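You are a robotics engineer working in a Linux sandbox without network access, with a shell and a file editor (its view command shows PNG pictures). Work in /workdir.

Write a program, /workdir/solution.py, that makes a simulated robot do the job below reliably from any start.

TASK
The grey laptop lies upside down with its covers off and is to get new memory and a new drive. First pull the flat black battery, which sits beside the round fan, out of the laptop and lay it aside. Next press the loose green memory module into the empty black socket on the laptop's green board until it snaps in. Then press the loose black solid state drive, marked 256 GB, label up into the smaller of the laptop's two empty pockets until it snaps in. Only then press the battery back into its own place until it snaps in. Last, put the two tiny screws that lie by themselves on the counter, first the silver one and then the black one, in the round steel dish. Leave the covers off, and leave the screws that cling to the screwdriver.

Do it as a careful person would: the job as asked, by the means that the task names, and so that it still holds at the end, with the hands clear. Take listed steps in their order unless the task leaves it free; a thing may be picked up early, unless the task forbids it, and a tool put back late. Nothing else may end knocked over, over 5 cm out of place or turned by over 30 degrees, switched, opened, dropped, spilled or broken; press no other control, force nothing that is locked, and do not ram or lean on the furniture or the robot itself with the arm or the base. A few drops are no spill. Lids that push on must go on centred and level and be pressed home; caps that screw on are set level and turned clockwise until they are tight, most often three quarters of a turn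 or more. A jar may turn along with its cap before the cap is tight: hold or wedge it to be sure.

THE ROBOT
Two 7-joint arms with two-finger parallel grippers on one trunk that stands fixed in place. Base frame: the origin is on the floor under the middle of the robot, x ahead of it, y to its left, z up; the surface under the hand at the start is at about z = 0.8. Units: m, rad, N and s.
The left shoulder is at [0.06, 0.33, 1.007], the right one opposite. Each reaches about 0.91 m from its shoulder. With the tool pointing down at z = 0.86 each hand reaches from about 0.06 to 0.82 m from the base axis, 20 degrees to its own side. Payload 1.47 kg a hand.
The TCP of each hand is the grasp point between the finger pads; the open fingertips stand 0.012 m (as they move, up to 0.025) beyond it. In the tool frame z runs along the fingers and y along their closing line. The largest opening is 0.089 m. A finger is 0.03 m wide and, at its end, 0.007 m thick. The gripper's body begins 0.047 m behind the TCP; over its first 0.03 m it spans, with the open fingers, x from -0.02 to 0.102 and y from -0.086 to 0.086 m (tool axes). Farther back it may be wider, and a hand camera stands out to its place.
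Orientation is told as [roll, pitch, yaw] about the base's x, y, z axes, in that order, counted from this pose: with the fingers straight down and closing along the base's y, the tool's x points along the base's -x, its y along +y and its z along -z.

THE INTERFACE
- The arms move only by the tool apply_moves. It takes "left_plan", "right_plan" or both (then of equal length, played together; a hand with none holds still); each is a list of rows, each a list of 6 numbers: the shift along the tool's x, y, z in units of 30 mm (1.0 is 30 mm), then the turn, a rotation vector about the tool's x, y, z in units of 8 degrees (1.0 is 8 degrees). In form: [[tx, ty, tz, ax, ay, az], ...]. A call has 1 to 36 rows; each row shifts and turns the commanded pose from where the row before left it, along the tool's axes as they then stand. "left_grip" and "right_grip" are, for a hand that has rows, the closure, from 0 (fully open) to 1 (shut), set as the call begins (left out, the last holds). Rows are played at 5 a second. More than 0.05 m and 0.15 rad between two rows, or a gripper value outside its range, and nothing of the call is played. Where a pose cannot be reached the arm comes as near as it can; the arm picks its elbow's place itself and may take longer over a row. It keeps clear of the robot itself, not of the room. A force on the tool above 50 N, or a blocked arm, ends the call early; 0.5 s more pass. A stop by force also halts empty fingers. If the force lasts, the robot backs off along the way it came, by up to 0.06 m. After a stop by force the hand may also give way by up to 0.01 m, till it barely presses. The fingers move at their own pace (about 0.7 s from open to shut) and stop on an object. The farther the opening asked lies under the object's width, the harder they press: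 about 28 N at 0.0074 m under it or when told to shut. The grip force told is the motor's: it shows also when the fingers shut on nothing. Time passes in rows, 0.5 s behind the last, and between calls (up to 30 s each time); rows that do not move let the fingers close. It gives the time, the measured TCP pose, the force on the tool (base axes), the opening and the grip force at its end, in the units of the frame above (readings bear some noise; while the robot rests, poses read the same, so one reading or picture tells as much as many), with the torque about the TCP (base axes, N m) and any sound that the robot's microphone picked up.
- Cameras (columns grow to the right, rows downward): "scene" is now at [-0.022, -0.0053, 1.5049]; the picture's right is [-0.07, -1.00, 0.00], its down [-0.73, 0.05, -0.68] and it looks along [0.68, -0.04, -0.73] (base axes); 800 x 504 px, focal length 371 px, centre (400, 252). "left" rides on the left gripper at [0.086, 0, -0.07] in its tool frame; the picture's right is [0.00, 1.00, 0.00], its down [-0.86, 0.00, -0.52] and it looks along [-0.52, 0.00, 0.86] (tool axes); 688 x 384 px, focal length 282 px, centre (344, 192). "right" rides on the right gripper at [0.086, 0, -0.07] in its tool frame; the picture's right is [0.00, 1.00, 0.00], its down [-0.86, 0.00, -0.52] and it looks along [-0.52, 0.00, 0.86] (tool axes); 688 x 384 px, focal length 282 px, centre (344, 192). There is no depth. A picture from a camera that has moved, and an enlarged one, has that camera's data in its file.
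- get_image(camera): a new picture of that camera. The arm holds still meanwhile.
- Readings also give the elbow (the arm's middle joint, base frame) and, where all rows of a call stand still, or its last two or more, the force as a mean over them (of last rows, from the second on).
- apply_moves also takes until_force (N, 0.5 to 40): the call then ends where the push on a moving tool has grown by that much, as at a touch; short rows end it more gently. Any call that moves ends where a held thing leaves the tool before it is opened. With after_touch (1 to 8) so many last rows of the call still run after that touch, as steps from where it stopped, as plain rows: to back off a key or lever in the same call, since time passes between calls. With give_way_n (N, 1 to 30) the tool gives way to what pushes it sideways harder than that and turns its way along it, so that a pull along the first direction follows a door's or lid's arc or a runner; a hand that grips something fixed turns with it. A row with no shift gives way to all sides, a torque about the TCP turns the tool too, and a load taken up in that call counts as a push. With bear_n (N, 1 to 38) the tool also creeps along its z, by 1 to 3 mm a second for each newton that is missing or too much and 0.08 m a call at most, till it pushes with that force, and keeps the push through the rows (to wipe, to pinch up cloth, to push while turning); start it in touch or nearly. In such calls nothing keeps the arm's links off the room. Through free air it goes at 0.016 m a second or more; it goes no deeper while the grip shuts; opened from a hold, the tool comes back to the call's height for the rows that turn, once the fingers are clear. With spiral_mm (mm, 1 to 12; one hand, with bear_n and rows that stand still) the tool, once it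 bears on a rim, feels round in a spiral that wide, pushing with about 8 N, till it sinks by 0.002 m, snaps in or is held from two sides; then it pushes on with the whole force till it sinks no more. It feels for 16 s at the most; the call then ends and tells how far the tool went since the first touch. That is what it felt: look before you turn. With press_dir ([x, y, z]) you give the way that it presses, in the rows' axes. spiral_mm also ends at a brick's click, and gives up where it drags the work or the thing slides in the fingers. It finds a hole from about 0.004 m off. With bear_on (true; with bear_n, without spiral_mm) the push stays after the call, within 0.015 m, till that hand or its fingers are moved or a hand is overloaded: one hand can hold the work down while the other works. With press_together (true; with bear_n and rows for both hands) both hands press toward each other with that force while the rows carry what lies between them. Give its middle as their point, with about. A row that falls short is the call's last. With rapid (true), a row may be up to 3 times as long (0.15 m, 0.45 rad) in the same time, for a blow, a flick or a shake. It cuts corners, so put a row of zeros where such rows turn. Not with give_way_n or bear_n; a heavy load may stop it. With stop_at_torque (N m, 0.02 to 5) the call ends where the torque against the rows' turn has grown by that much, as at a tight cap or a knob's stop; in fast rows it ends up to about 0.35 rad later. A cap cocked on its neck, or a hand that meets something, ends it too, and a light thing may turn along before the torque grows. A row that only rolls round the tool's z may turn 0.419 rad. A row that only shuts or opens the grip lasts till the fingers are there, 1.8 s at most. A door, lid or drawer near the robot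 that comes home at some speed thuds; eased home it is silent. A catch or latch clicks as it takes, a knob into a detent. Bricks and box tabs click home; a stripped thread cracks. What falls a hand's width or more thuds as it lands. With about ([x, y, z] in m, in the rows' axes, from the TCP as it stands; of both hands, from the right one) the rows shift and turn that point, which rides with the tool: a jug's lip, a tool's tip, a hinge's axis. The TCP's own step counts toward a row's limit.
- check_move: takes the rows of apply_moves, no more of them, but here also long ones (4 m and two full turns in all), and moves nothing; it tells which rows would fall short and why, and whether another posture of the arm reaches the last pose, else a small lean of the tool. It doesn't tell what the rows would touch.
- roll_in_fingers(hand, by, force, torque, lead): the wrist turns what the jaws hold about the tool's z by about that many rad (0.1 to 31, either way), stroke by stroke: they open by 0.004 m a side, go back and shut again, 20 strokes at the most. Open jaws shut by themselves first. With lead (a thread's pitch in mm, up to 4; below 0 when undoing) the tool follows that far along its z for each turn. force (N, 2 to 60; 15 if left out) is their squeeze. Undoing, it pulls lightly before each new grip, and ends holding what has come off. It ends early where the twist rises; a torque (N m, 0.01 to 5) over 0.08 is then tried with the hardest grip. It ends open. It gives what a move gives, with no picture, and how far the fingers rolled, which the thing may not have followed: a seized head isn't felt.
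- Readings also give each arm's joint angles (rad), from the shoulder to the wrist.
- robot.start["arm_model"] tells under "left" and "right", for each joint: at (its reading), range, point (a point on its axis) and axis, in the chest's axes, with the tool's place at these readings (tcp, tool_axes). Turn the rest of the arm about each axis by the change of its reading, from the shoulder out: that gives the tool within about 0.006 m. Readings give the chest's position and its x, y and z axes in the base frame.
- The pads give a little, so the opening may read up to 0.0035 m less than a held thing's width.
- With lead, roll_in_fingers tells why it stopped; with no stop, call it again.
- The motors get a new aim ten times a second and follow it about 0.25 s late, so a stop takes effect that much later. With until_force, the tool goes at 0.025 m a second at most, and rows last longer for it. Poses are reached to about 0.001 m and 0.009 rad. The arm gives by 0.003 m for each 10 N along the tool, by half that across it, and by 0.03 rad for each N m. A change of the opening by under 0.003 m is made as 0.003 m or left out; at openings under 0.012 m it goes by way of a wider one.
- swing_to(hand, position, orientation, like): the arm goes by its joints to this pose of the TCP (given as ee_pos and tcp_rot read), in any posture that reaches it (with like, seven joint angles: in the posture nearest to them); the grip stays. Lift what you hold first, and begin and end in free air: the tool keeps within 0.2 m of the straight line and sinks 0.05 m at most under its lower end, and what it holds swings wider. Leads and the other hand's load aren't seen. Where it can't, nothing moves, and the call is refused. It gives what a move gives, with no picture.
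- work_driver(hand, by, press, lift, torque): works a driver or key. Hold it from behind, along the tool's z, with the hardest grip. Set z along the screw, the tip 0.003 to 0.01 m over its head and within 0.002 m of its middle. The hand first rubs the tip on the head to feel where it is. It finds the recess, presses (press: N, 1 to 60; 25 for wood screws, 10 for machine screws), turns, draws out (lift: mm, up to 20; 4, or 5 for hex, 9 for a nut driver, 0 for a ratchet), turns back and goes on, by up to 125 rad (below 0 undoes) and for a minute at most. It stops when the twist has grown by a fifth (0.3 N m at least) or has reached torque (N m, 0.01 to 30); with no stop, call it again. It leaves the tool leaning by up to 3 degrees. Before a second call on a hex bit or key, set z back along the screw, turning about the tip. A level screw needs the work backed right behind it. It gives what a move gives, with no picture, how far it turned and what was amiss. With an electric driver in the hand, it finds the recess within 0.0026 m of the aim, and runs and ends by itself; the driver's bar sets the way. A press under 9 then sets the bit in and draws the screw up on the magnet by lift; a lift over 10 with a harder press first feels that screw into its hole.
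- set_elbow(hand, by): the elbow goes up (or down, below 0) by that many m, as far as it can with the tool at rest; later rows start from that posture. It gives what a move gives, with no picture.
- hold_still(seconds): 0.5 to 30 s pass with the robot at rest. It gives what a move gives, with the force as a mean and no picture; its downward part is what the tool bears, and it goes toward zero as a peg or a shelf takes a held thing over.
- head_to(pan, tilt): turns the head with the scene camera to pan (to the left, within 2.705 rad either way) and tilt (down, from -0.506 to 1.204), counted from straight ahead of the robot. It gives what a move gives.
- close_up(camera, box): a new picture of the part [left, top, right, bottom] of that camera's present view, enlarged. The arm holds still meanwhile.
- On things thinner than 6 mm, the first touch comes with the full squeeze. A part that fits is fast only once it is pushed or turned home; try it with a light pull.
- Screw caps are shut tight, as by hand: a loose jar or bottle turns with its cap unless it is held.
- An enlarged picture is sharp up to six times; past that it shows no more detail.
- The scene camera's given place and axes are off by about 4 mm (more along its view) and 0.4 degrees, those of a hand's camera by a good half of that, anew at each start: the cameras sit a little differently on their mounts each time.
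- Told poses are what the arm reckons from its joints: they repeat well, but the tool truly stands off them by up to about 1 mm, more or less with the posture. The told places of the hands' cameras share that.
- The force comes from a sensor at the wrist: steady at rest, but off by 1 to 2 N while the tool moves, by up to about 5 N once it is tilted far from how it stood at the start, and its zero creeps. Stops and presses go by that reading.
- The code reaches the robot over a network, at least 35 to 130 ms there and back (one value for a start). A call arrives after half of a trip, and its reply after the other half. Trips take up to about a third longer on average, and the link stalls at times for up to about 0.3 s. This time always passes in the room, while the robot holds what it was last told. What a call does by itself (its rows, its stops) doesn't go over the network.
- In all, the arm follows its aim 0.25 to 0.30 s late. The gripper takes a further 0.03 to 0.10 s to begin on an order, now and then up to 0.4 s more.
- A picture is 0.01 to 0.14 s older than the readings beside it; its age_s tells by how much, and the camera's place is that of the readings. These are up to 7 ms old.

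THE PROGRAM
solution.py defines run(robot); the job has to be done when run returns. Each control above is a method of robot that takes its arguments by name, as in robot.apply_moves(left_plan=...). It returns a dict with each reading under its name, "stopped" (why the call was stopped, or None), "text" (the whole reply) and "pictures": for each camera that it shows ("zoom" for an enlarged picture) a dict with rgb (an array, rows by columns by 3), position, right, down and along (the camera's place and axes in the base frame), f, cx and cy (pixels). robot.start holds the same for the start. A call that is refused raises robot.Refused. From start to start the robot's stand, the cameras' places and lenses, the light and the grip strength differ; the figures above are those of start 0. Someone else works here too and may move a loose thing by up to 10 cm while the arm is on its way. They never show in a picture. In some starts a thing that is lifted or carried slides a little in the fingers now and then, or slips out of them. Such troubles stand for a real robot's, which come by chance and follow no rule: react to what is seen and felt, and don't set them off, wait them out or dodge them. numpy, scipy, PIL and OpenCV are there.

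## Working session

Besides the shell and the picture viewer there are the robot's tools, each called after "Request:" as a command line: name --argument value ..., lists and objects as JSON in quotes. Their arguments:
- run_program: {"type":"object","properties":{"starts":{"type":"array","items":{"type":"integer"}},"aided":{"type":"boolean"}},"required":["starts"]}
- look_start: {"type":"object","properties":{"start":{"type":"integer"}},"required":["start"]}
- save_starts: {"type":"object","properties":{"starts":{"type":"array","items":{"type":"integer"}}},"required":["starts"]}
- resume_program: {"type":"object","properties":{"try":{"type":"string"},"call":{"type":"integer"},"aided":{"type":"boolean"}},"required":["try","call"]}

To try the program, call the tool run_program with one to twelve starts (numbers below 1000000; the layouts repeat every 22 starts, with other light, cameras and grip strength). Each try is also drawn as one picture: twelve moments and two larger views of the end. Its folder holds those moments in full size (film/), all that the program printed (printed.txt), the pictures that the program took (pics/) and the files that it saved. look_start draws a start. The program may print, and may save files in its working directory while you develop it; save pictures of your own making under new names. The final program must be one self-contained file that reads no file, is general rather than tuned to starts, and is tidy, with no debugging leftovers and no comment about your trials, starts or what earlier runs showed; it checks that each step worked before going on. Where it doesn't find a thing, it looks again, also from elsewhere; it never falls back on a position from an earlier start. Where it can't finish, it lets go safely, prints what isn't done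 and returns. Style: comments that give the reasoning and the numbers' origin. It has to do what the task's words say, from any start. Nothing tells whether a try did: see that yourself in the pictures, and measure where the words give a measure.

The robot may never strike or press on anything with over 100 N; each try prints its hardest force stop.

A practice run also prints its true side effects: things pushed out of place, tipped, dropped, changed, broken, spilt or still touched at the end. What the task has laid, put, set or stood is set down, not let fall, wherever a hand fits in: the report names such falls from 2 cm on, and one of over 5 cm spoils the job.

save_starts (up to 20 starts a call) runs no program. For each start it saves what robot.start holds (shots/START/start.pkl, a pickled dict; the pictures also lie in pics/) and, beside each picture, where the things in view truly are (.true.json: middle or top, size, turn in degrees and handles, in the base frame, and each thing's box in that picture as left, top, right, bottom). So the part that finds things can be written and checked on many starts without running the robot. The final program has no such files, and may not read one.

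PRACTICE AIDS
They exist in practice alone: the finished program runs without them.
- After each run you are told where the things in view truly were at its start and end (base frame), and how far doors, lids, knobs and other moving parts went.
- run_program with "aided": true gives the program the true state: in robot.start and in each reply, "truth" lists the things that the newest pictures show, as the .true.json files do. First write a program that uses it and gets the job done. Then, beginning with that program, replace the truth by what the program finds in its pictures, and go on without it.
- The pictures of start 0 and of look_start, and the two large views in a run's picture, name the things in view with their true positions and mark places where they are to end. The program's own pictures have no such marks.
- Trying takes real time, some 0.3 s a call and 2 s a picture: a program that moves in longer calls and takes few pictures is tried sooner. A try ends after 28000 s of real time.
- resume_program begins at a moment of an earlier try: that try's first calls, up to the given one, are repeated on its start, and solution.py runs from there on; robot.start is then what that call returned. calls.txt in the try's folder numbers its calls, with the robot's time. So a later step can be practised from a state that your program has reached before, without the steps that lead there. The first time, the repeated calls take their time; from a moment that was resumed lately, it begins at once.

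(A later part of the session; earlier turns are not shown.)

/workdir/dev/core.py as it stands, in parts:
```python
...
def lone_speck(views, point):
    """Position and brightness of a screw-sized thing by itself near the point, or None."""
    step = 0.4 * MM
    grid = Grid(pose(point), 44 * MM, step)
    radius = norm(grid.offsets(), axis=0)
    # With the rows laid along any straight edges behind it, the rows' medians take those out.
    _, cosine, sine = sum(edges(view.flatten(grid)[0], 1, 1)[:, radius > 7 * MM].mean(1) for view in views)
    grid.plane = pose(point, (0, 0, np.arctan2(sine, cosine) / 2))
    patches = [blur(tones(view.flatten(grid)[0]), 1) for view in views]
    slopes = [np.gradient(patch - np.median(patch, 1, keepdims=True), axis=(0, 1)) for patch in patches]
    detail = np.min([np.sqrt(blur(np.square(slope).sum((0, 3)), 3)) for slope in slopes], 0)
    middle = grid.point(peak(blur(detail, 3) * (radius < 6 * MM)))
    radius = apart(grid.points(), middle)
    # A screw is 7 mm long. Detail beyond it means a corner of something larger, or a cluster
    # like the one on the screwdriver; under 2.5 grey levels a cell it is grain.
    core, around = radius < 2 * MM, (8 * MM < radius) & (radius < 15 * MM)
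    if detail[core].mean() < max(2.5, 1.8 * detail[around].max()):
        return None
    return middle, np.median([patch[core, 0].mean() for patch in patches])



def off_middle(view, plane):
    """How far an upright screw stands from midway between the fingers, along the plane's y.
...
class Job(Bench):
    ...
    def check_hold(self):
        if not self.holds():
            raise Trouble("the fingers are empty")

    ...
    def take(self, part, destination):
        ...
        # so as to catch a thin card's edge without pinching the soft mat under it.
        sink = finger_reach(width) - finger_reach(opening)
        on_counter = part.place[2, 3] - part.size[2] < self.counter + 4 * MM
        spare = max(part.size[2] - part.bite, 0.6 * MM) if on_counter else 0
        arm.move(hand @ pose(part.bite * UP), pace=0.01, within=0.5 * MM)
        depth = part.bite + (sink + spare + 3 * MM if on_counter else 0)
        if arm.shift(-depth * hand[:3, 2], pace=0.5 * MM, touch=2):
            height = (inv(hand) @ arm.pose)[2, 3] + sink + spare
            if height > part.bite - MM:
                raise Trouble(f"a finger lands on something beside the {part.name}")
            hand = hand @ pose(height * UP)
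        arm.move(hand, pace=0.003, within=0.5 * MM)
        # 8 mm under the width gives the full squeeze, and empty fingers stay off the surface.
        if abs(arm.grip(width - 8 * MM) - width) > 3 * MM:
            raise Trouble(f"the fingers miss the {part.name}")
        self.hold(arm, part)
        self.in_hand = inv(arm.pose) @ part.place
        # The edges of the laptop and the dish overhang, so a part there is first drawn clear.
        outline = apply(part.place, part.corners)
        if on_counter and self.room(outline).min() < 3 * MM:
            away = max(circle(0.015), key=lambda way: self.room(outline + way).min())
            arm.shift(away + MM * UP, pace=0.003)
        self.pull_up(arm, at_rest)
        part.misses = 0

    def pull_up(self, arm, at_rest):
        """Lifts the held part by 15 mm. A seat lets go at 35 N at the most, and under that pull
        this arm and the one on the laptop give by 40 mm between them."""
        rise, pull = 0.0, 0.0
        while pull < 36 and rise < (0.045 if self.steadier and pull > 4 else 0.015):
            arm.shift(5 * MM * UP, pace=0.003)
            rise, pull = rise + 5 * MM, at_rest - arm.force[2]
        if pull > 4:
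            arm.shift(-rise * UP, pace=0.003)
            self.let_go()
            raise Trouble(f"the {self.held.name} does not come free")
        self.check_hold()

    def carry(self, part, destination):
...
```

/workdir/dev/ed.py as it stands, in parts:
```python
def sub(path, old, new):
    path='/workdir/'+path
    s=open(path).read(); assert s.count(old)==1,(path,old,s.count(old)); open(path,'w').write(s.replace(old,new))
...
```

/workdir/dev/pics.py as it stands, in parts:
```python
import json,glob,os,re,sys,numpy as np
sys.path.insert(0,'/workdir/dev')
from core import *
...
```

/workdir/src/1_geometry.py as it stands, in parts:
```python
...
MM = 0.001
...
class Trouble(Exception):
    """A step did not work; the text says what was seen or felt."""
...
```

```bash
cd /workdir && cat src/4_robot.py src/5_bench.py
```

```text
# ------------------------------------------------------------------ the robot

FULLY_OPEN = 88.7 * MM


def finger_reach(opening):
    """How far the fingertips stand beyond the TCP; they swing on an arc (measured, in mm)."""
    return MM * np.interp(opening / MM, [0, 13, 27, 40, 53, 62, 71, 80, 88.7],
                          [24.6, 25.4, 25.3, 24.3, 22.6, 20.8, 18.4, 15.9, 12.1])


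class Link:
    """The robot's controls, its latest readings and all that it has heard."""

    def __init__(self, robot):
        self.robot, self.readings, self.heard = robot, dict(robot.start), ""

    def call(self, control, **arguments):
        try:
            reply = getattr(self.robot, control)(**arguments)
        except self.robot.Refused as refusal:
            raise Trouble(f"{control} was refused: {refusal}") from refusal
        self.readings.update(reply)
        self.heard += str(reply.get("heard") or "")
        return reply


class Arm:
    """One arm with its gripper and camera.

    A hand pose is the TCP's position with the told roll, pitch and yaw, so its z points up
    the fingers, its y along their closing line, and the camera sits on its -x side.
    """

    TO_TOOL = np.array([-1, 1, -1])
    # The fingers fill the picture from 0.125 rad under its axis on. The middle of the free
    # part above them looks 0.28 rad ahead of the fingers' direction.
    FINGER_LINE, GAZE = 0.125, 0.28

    def __init__(self, link, name, side):
        self.link, self.name, self.side = link, name, side
        self.shoulder = np.array([0.06, 0.33 * side, 1.007])
        self.lens = link.robot.start["pictures"][name]
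        self.camera = inv(self.pose) @ View(self.lens).told
        self.mount = np.eye(4)

    def reading(self, name):
        return np.array(self.link.readings[f"{self.name}_{name}"], float)

    @property
    def pose(self):
        return pose(self.reading("ee_pos"), self.reading("tcp_rot"))

    @property
    def opening(self):
        return float(self.reading("grip_width"))

    @property
    def force(self):
        return self.reading("wrist_force")

    @property
    def tips(self):
        return apply(self.pose, -finger_reach(self.opening) * UP)

    def bearing(self, point):
        return np.arctan2(point[1] - self.shoulder[1], point[0] - self.shoulder[0])

    def twist(self, hand):
        """The last joint's angle: it is mid-range with the camera 3 rad round from the shoulder."""
        return wrapped(yaw_of(hand) - self.bearing(position_of(hand)) - 3.0 * self.side)

    def stretch(self, hand):
        """How much of its 0.635 m the arm needs to the wrist, 0.247 m up and 0.076 m in from the TCP."""
        wrist = apply(hand, 0.247 * UP) - self.shoulder
        outward = wrist - hand[:3, 2] * (wrist @ hand[:3, 2])
        return norm(wrist - 0.076 * outward / norm(outward)) / 0.635

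    def underside(self, hand):
        """The lowest point of the gripper's body, which a tilt brings down; sizes as told."""
        corners = [(x, y, 0.047) for x, half in [(0.02, 0.086), (-0.102, 0.04)] for y in (-half, half)]
        return apply(hand, corners)[:, 2].min()

    def reaches(self, hand):
        return self.stretch(hand) < 0.985 and abs(self.twist(hand)) < 2.8

    def strain(self, hand):
        return self.stretch(hand) + 0.05 * abs(self.twist(hand))

    def leaning_to(self, tips):
        """The most upright hand pose that brings the fingertips to a point, or None."""
        hands = (pose(tips, (0, lean, self.bearing(tips) + np.pi)) @ pose(finger_reach(0) * UP)
                 for lean in np.arange(0, 0.75, 0.05))
        return next((hand for hand in hands if self.reaches(raised(hand, 0.04))), None)

    def play(self, poses, opening=None, touch=None):
        """Plays the steps between the poses; tells whether a touch of that many N ended them."""
        steps = [inv(before) @ after for before, after in zip(poses, poses[1:])]
        rows = [np.r_[position_of(step) * self.TO_TOOL / 0.03,
                      Rotation.from_matrix(step[:3, :3]).as_rotvec(degrees=True) * self.TO_TOOL / 8
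                      ].tolist() for step in steps]
        options = {} if touch is None else {"until_force": touch}
        if opening is not None:
            options[f"{self.name}_grip"] = float(np.clip(1 - opening / FULLY_OPEN, 0, 1))
        for first in range(0, len(rows), 36):
            options[f"{self.name}_plan"] = rows[first:first + 36]
            stop = self.link.call("apply_moves", **options)["stopped"]
            if stop and "as much as was asked" in stop:
                return True
            if stop:
                raise Trouble(stop)
        return False

    def glide(self, target, pace=0.04, opening=None, touch=None):
        """Goes straight to a pose, so many m a row, turning the way that the wrist can."""
        start, end = position_of(self.pose), position_of(target)
        angles = angles_of(self.pose)
        joint = self.side * self.reading("joint angles")[6]
        turn = angles_of(target) - angles
        if abs(wrapped(turn[2])) < 0.3 and norm(end - start) < 0.1:
            turn[2] = wrapped(turn[2])
        else:
            turn[2] = (self.twist(target) - joint - wrapped(self.twist(self.pose) - joint)
                       + self.bearing(end) - self.bearing(start))
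        # A row may turn by 0.15 rad at most.
        rows = int(max(norm(end - start) / pace, norm(turn) / 0.13)) + 1
        return self.play([pose(start + share * (end - start), angles + share * turn)
                          for share in np.linspace(0, 1, rows + 1)], opening, touch)

    def move(self, target, pace=0.04, opening=None, within=4 * MM):
        """Glides until the hand is there; the joints stick by about 1 mm, which repeats make up."""
        for _ in range(4):
            self.glide(target, pace, opening)
            if norm(position_of(self.pose) - position_of(target)) < within:
                break

    def shift(self, by, pace=0.02, opening=None, touch=None):
        """Shifts the commanded pose, which under load is not the measured one."""
        return self.glide(pose(by) @ self.pose, pace, opening, touch)

    def grip(self, opening):
        """Sets the fingers and gives their opening; a jolt halts them, so they get a second call."""
        try:
            self.play([self.pose] * 4, opening)
        except Trouble:
            self.play([self.pose] * 4, opening)
        return self.opening

    def travel(self, target, height, pace=0.04, opening=None):
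        """Goes up, across with the TCP no lower than that height, and down."""
        if self.pose[2, 3] < height - 3 * MM:
            self.shift((height - self.pose[2, 3]) * UP, pace)
        self.move(raised(target, max(height - target[2, 3], 0)), pace, opening)
        if target[2, 3] < height:
            self.move(target, pace)

    def viewpoint(self, point, distance, yaw, lean=0.0):
        """The hand pose from which the camera gazes down at a point, leaning by that angle."""
        hand = pose(angles=(0, self.GAZE + lean, yaw))
        gaze = np.array([np.sin(self.GAZE), 0, -np.cos(self.GAZE)])
        hand[:3, 3] = point - apply(hand, position_of(self.camera) + distance * gaze)
        return hand

    def picture(self, point, span, with_fingers=False):
        """A view so enlarged that this span around the point fills its height."""
        full = np.array(self.lens["rgb"].shape[1::-1])
        seen = apply(inv(self.pose @ self.camera @ self.mount), point)
        half = full / 2 * np.clip(span * self.lens["f"] / seen[2] / full[1], 1 / 6, 0.9)
        middle = [self.lens["cx"], self.lens["cy"]] + self.lens["f"] * seen[:2] / seen[2]
        middle = np.clip(middle, half, full - half)
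        box = [int(edge) for edge in (*(middle - half), *(middle + half))]
        reply = self.link.call("close_up", camera=self.name, box=box)
        return View(reply["pictures"]["zoom"], self.mount, np.inf if with_fingers else self.FINGER_LINE)


# ------------------------------------------------------------------ looking

class Bench:
    """Finds the things on the counter and keeps track of where they are."""

    def __init__(self, robot):
        self.link = Link(robot)
        self.arms = [Arm(self.link, "right", -1), Arm(self.link, "left", 1)]
        self.counter = 0.8      # as told, until it is measured
        self.laptop, self.dish = the_laptop(), the_dish()
        self.battery, self.module, self.drive = the_battery(), the_module(), the_drive()
        self.holder = None      # the arm that holds something
        self.steadier = None    # the arm that holds the laptop down
        self.chart = None       # the grid of the counter and its corner map
        self.sheen = np.inf     # what the middle of the empty dish shows on a corner map

    def other(self, arm):
        return self.arms[1 - self.arms.index(arm)]

    def nearer(self, point):
        return min(self.arms, key=lambda arm: apart(arm.shoulder, point))

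    def at_level(self, point, level):
        return np.array([point[0], point[1], self.counter + level])

    def off_case(self, points):
        """How far points lie outside the laptop's outline; below 0 inside."""
        inside = apply(inv(self.laptop.place), points)[..., :2] - CASE_MIDDLE
        return (abs(inside) - CASE_SIZE / 2).max(-1)

    def room(self, points):
        """How far points lie from the laptop and the dish."""
        return np.minimum(self.off_case(points), apart(points, position_of(self.dish.place)) - DISH_RADIUS)

    def travel(self, arm, hand, opening=None):
        # At this height the fingertips pass 20 mm over the dish, the tallest thing.
        arm.travel(hand, self.counter + DISH_TOP + 0.045, opening=opening)

    def park(self, arm):
        """Takes a hand out to its side, clear of the work and of the head's view."""
        rest = pose((0.3, 0.55 * arm.side, self.counter + 0.2), (0, 0, np.pi))
        if norm(position_of(arm.pose) - position_of(rest)) > 0.02:
            self.travel(arm, rest)

    def go(self, arm, hand, opening=None):
        if self.other(arm) is not self.steadier:
            self.park(self.other(arm))
        self.travel(arm, hand, opening)

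    def look(self, point, distance, span, yaw=None, lean=0.0, aside=0.0, arm=None):
        """A hand's view of a point from above; it leans more where the arm falls short."""
        arm = arm or self.holder or self.nearer(point)
        outward = arm.bearing(point) + np.pi
        # Half a turn shows the same; with the camera outward the arm reaches farthest.
        yaws = [outward] if yaw is None else [outward + wrapped(2 * (yaw - outward)) / 2, outward]
        for more in (0, 0.2, 0.4, 0.6):
            for heading in yaws:
                hand = arm.viewpoint(point, distance, heading, lean + more) @ pose((0, aside, 0))
                if arm.reaches(hand):
                    self.go(arm, hand)
                    return arm.picture(point, span)
        raise Trouble("a place to look at is out of reach")

    def look_around(self, point, distance, span, turn=0.0):
        """Four views of a point, from above and from three sides about 0.4 rad off."""
        sides = apply(turned(turn), [(0.25, -0.4, 0), (0.25, 0.4, 0), (-0.35, 0, 0), (0, 0, 0)])
        return [self.look(point, distance, span, lean=lean, aside=aside * distance) for lean, aside, _ in sides]

    def sweep(self, middle, size, distance=0.32):
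        """Views all over an area, half a picture apart, so that each spot is in about four."""
        spacing = np.array([0.31, 0.5]) * distance
        xs, ys = (middle[i] + np.linspace(-0.5, 0.5, round(size[i] / spacing[i]) + 1) * size[i]
                  for i in (0, 1))
        for row, y in enumerate(ys):
            for x in xs[::-1] if row % 2 else xs:
                point = self.at_level((x, y), 0)
                if x > 0.2 and apart(self.nearer(point).shoulder, point) < 0.85:
                    yield self.look(point, distance, 0.72 * distance, yaw=0)

    def work_area(self):
        """Middle and size of the counter's part beside and behind the laptop that the hands reach."""
        middle = (0.45, 0) if self.laptop.place is None else apply(self.laptop.place, (*CASE_MIDDLE, 0))
        return self.at_level((middle[0] + 0.09, middle[1]), 0), np.array([0.4, 1.12])

    def wide_views(self, thing):
        """Ever wider looks: over where a thing was, from the head, then all over by hand."""
        if thing.place is not None:
            yield self.look(position_of(thing.place), 0.36, 0.4)
        if self.holder is None:
            for arm in self.arms:
                self.park(arm)
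        for pan in (0, -0.55, 0.55):
            # Enlarged twice and tilted so, the picture runs from 0.25 to 1.05 m ahead.
            self.link.call("head_to", pan=pan, tilt=0.92)
            rows, columns = self.link.robot.start["pictures"]["scene"]["rgb"].shape[:2]
            box = [columns // 4, rows // 4, 3 * columns // 4, 3 * rows // 4]
            yield View(self.link.call("close_up", camera="scene", box=box)["pictures"]["zoom"])
        if self.holder is None:
            yield from self.sweep(*self.work_area(), distance=0.4)

    def sight(self, thing, view, guess, size=0.04, turn=0.26, **options):
        """The thing's pose if the view shows it near the guess, else None."""
        start = thing.face.search(view, guess, size, turn) if size else guess
        place, score = thing.face.fit(view, start, **options)
        if score < thing.enough or abs(place[2, 3] - guess[2, 3]) > 0.05 or tilt_of(place) > 1:
            return None
        # A tilt under 1.5 degrees is within the error of a single view.
        return levelled(place) if tilt_of(place) < 0.026 else place

    def guesses(self, thing):
        if thing.place is not None:
            yield levelled(thing.place)
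        for view in self.wide_views(thing):
            # This area holds all that either hand can reach ahead of the robot.
            guess = thing.face.search(view, pose(self.at_level((0.55, 0), thing.level)), np.array([0.7, 1.5]))
            if thing.face.fit(view, guess, may_tilt=False)[1] > 0.85 * thing.enough:
                yield guess

    def find(self, thing):
        """Finds a thing, wherever it has got to, and measures it from right above."""
        options = {"turn": np.pi, "may_tilt": thing is not self.laptop}
        distance = 0.27 if thing is self.dish else 0.2
        for guess in self.guesses(thing):
            if apart(self.nearer(position_of(guess)).shoulder, position_of(guess)) > 0.9:
                continue
            for _ in range(3):
                view = self.look(position_of(guess), distance, thing.span, yaw_of(guess))
                place = self.sight(thing, view, guess, size=0.07, **options)
                if place is None:
                    break
                if apart(position_of(place), position_of(guess)) < 8 * MM:
                    thing.place = place
                    thing.face.learn(view, place)
                    return
                guess = levelled(place)
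        raise Trouble(f"the {thing.name} is nowhere to be seen")

    def calibrate(self, arm):
        """Finds how the camera sits on a hand: from all sides the board must be in one place."""
        board, sightings = self.laptop.place, []
        outward = arm.bearing(position_of(board)) + np.pi
        for distance, turn, lean in [(0.2, 0, 0), (0.34, 0, 0), (0.22, 1.5, 0.5), (0.22, 1.5, -0.4),
                                     (0.22, 0, -0.4), (0.22, -1.5, -0.4), (0.22, -1.5, 0.5)]:
            view = self.look(position_of(board), distance, self.laptop.span, outward + turn, lean, arm=arm)
            place = self.sight(self.laptop, view, board, turn=0)
            if place is None:
                raise Trouble("the laptop's board is not where it was")
            sightings.append((view.told, inv(view.camera) @ place))
        marks = np.array([(x, y, 0) for x in (-0.045, 0.045) for y in (-0.06, 0.06)])
        usual_error = np.array([3, 3, 6, 4, 4, 4]) * MM     # of a mount, in m and rad

        def unpack(values):
            return pose(values[:3], values[3:6]), board @ pose(values[6:9], (0, 0, values[9]))

        def misfit(values):
            """In units of 0.5 mm, by which the arm's own reckoning is off."""
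            mount, place = unpack(values)
            errors = [values[:6] / usual_error]
            for told, relative in sightings:
                seen, due = apply(relative, marks), apply(inv(told @ mount) @ place, marks)
                errors.append((seen - due * seen[:, 2:] / due[:, 2:])[:, :2].ravel() / (0.5 * MM))
            return np.concatenate(errors)

        result = least_squares(misfit, np.zeros(10), x_scale=MM)
        if np.std(result.fun) > 2:
            raise Trouble("the views of the board disagree")
        arm.mount, self.laptop.place = unpack(result.x)
        self.counter = self.laptop.place[2, 3] - BOARD_LEVEL

    def chart_area(self, middle, size, distance=0.32):
        grid = Grid(pose(self.at_level(middle, SCREW_MIDDLE)), size + 0.06, distance / 400)
        return grid, corner_map(list(self.sweep(middle, size, distance)), grid)

    def survey(self):
        self.find(self.laptop)
        for arm in self.arms:
            self.calibrate(arm)
        self.find(self.dish)
        self.chart = self.chart_area(*self.work_area())

    def free_place(self, part, arm):
        """The clear place on the counter that is nearest to a part's seat."""
        grid, corners = self.chart
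        points, seat = grid.points(), self.laptop.place @ part.seat
        # Grain stays under 5 on the map and a screw reaches 10; what is unseen counts as taken.
        taken = np.where(self.room(points) < 0, 5, np.nan_to_num(np.maximum(corners - 5, 0), nan=5))
        # 45 mm stay free at its sides, for the fingers, and 30 mm at its ends.
        rows, columns = np.int32((part.size[:2] + (0.09, 0.06)) / grid.step)
        # One screw in that area weighs as much as half a metre more to go.
        cost = 50 * cv2.blur(np.float32(taken), (columns, rows)) + apart(points, position_of(seat))
        # Glass does not show, but level with the laptop's far half there is surely counter.
        depth = points[..., 0] - apply(self.laptop.place, (*CASE_MIDDLE, 0))[0]
        cost[(depth < 0.02) | (depth > CASE_SIZE[0] / 2) | (apart(points, arm.shoulder) > 0.62)] = np.inf
        return pose(self.at_level(grid.point(peak(-cost)), part.size[2]), (0, 0, yaw_of(seat)))

    @staticmethod
    def specks(grid, corners, allowed, most):
        """The spots of a corner map that stand out most from all within 8 to 16 mm of them."""
        corners = np.float32(np.nan_to_num(corners) * allowed)
        scores = corners / (cv2.dilate(corners, ring(8 * MM, 16 * MM, grid.step)) + 0.5)
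        points = grid.points()
        for _ in range(most):
            if scores.max() < 1.4:
                return
            point = points[peak(scores)]
            scores[apart(points, point) < 12 * MM] = 0
            yield point

    def screw_at(self, point):
        """The screw that lies by itself on the counter at a point, or None."""
        point, views = self.at_level(point, SCREW_MIDDLE), []
        # Edges under the glass may meet beside it in four views, but hardly in eight.
        for turn in (0, 0.8):
            views += self.look_around(point, 0.19, 0.075, turn)
            found = lone_speck(views, point)
            if found:
                return Screw(*found)
        return None

    def loose_screws(self, chart, known):
        """The screws that a chart shows, other than the known ones, each checked from close by."""
        grid, corners = chart
        for point in self.specks(grid, corners, self.room(grid.points()) > 6 * MM, most=8):
            if all(apart(point, screw.point) > 10 * MM for screw in known):
                screw = self.screw_at(point)
                if screw:
                    yield screw

    def screws_in_dish(self):
        """Where screws lie on the floor of the dish."""
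        self.find(self.dish)
        middle = self.at_level(position_of(self.dish.place), DISH_FLOOR + 2 * MM)
        views, grid = self.look_around(middle, 0.25, 0.15), Grid(pose(middle), 0.13, 0.5 * MM)
        corners, radius = corner_map(views, grid), norm(grid.offsets(), axis=0)
        # In the very middle the streaks of its sheen meet, which looks like a speck. That varies
        # by a quarter from look to look, so a screw there has to add more.
        hub = corners[radius < 5 * MM].max()
        self.sheen = min(self.sheen, hub)
        return [point for point in self.specks(grid, corners, radius < DISH_FLOOR_RADIUS, most=5)
                if (apart(point, middle) > 5 * MM or hub > 1.4 * self.sheen) and lone_speck(views, point)]
```

```bash
cd /workdir && cat > /tmp/e.py <<'E'
import sys; sys.path.insert(0,'/workdir/dev')
from ed import *
p='src/6_job.py'
sub(p,'''            if height > part.bite - MM:
''','''            # 1 mm of its edge will do to lift a loose part, but not to pull one out of its seat.
            if part.bite - height < (1 if on_counter else 2.5) * MM:
''')
sub(p,'''        self.pull_up(arm, at_rest)
        part.misses = 0
''','''        self.pull_up(arm, at_rest)
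        part.misses = 0
        self.check_hold()
''')
sub(p,'''            raise Trouble(f"the {self.held.name} does not come free")
        self.check_hold()
''','''            raise Trouble(f"the {self.held.name} does not come free")
''')
sub('src/2_pictures.py','''patches])



def off_middle''','''patches])


def off_middle''')
s=open('/workdir/src/3_things.py').read()
if not s.startswith('\n\n'):
    open('/workdir/src/3_things.py','w').write('\n'+s)
for f in ['4_robot','5_bench','6_job']:
    s=open(f'/workdir/src/{f}.py').read()
    open(f'/workdir/src/{f}.py','w').write('\n\n'+s.strip('\n')+'\n')
for f in ['2_pictures','3_things']:
    s=open(f'/workdir/src/{f}.py').read()
    open(f'/workdir/src/{f}.py','w').write('\n\n'+s.strip('\n')+'\n')
s=open('/workdir/src/1_geometry.py').read()
open('/workdir/src/1_geometry.py','w').write(s.strip('\n')+'\n')
E
python3 /tmp/e.py && dev/build.sh dev/hook.py; python3 -m pyflakes dev/core.py 2>&1 | head
```

```text
1390 solution.py
python3.13: No module named pyflakes
```

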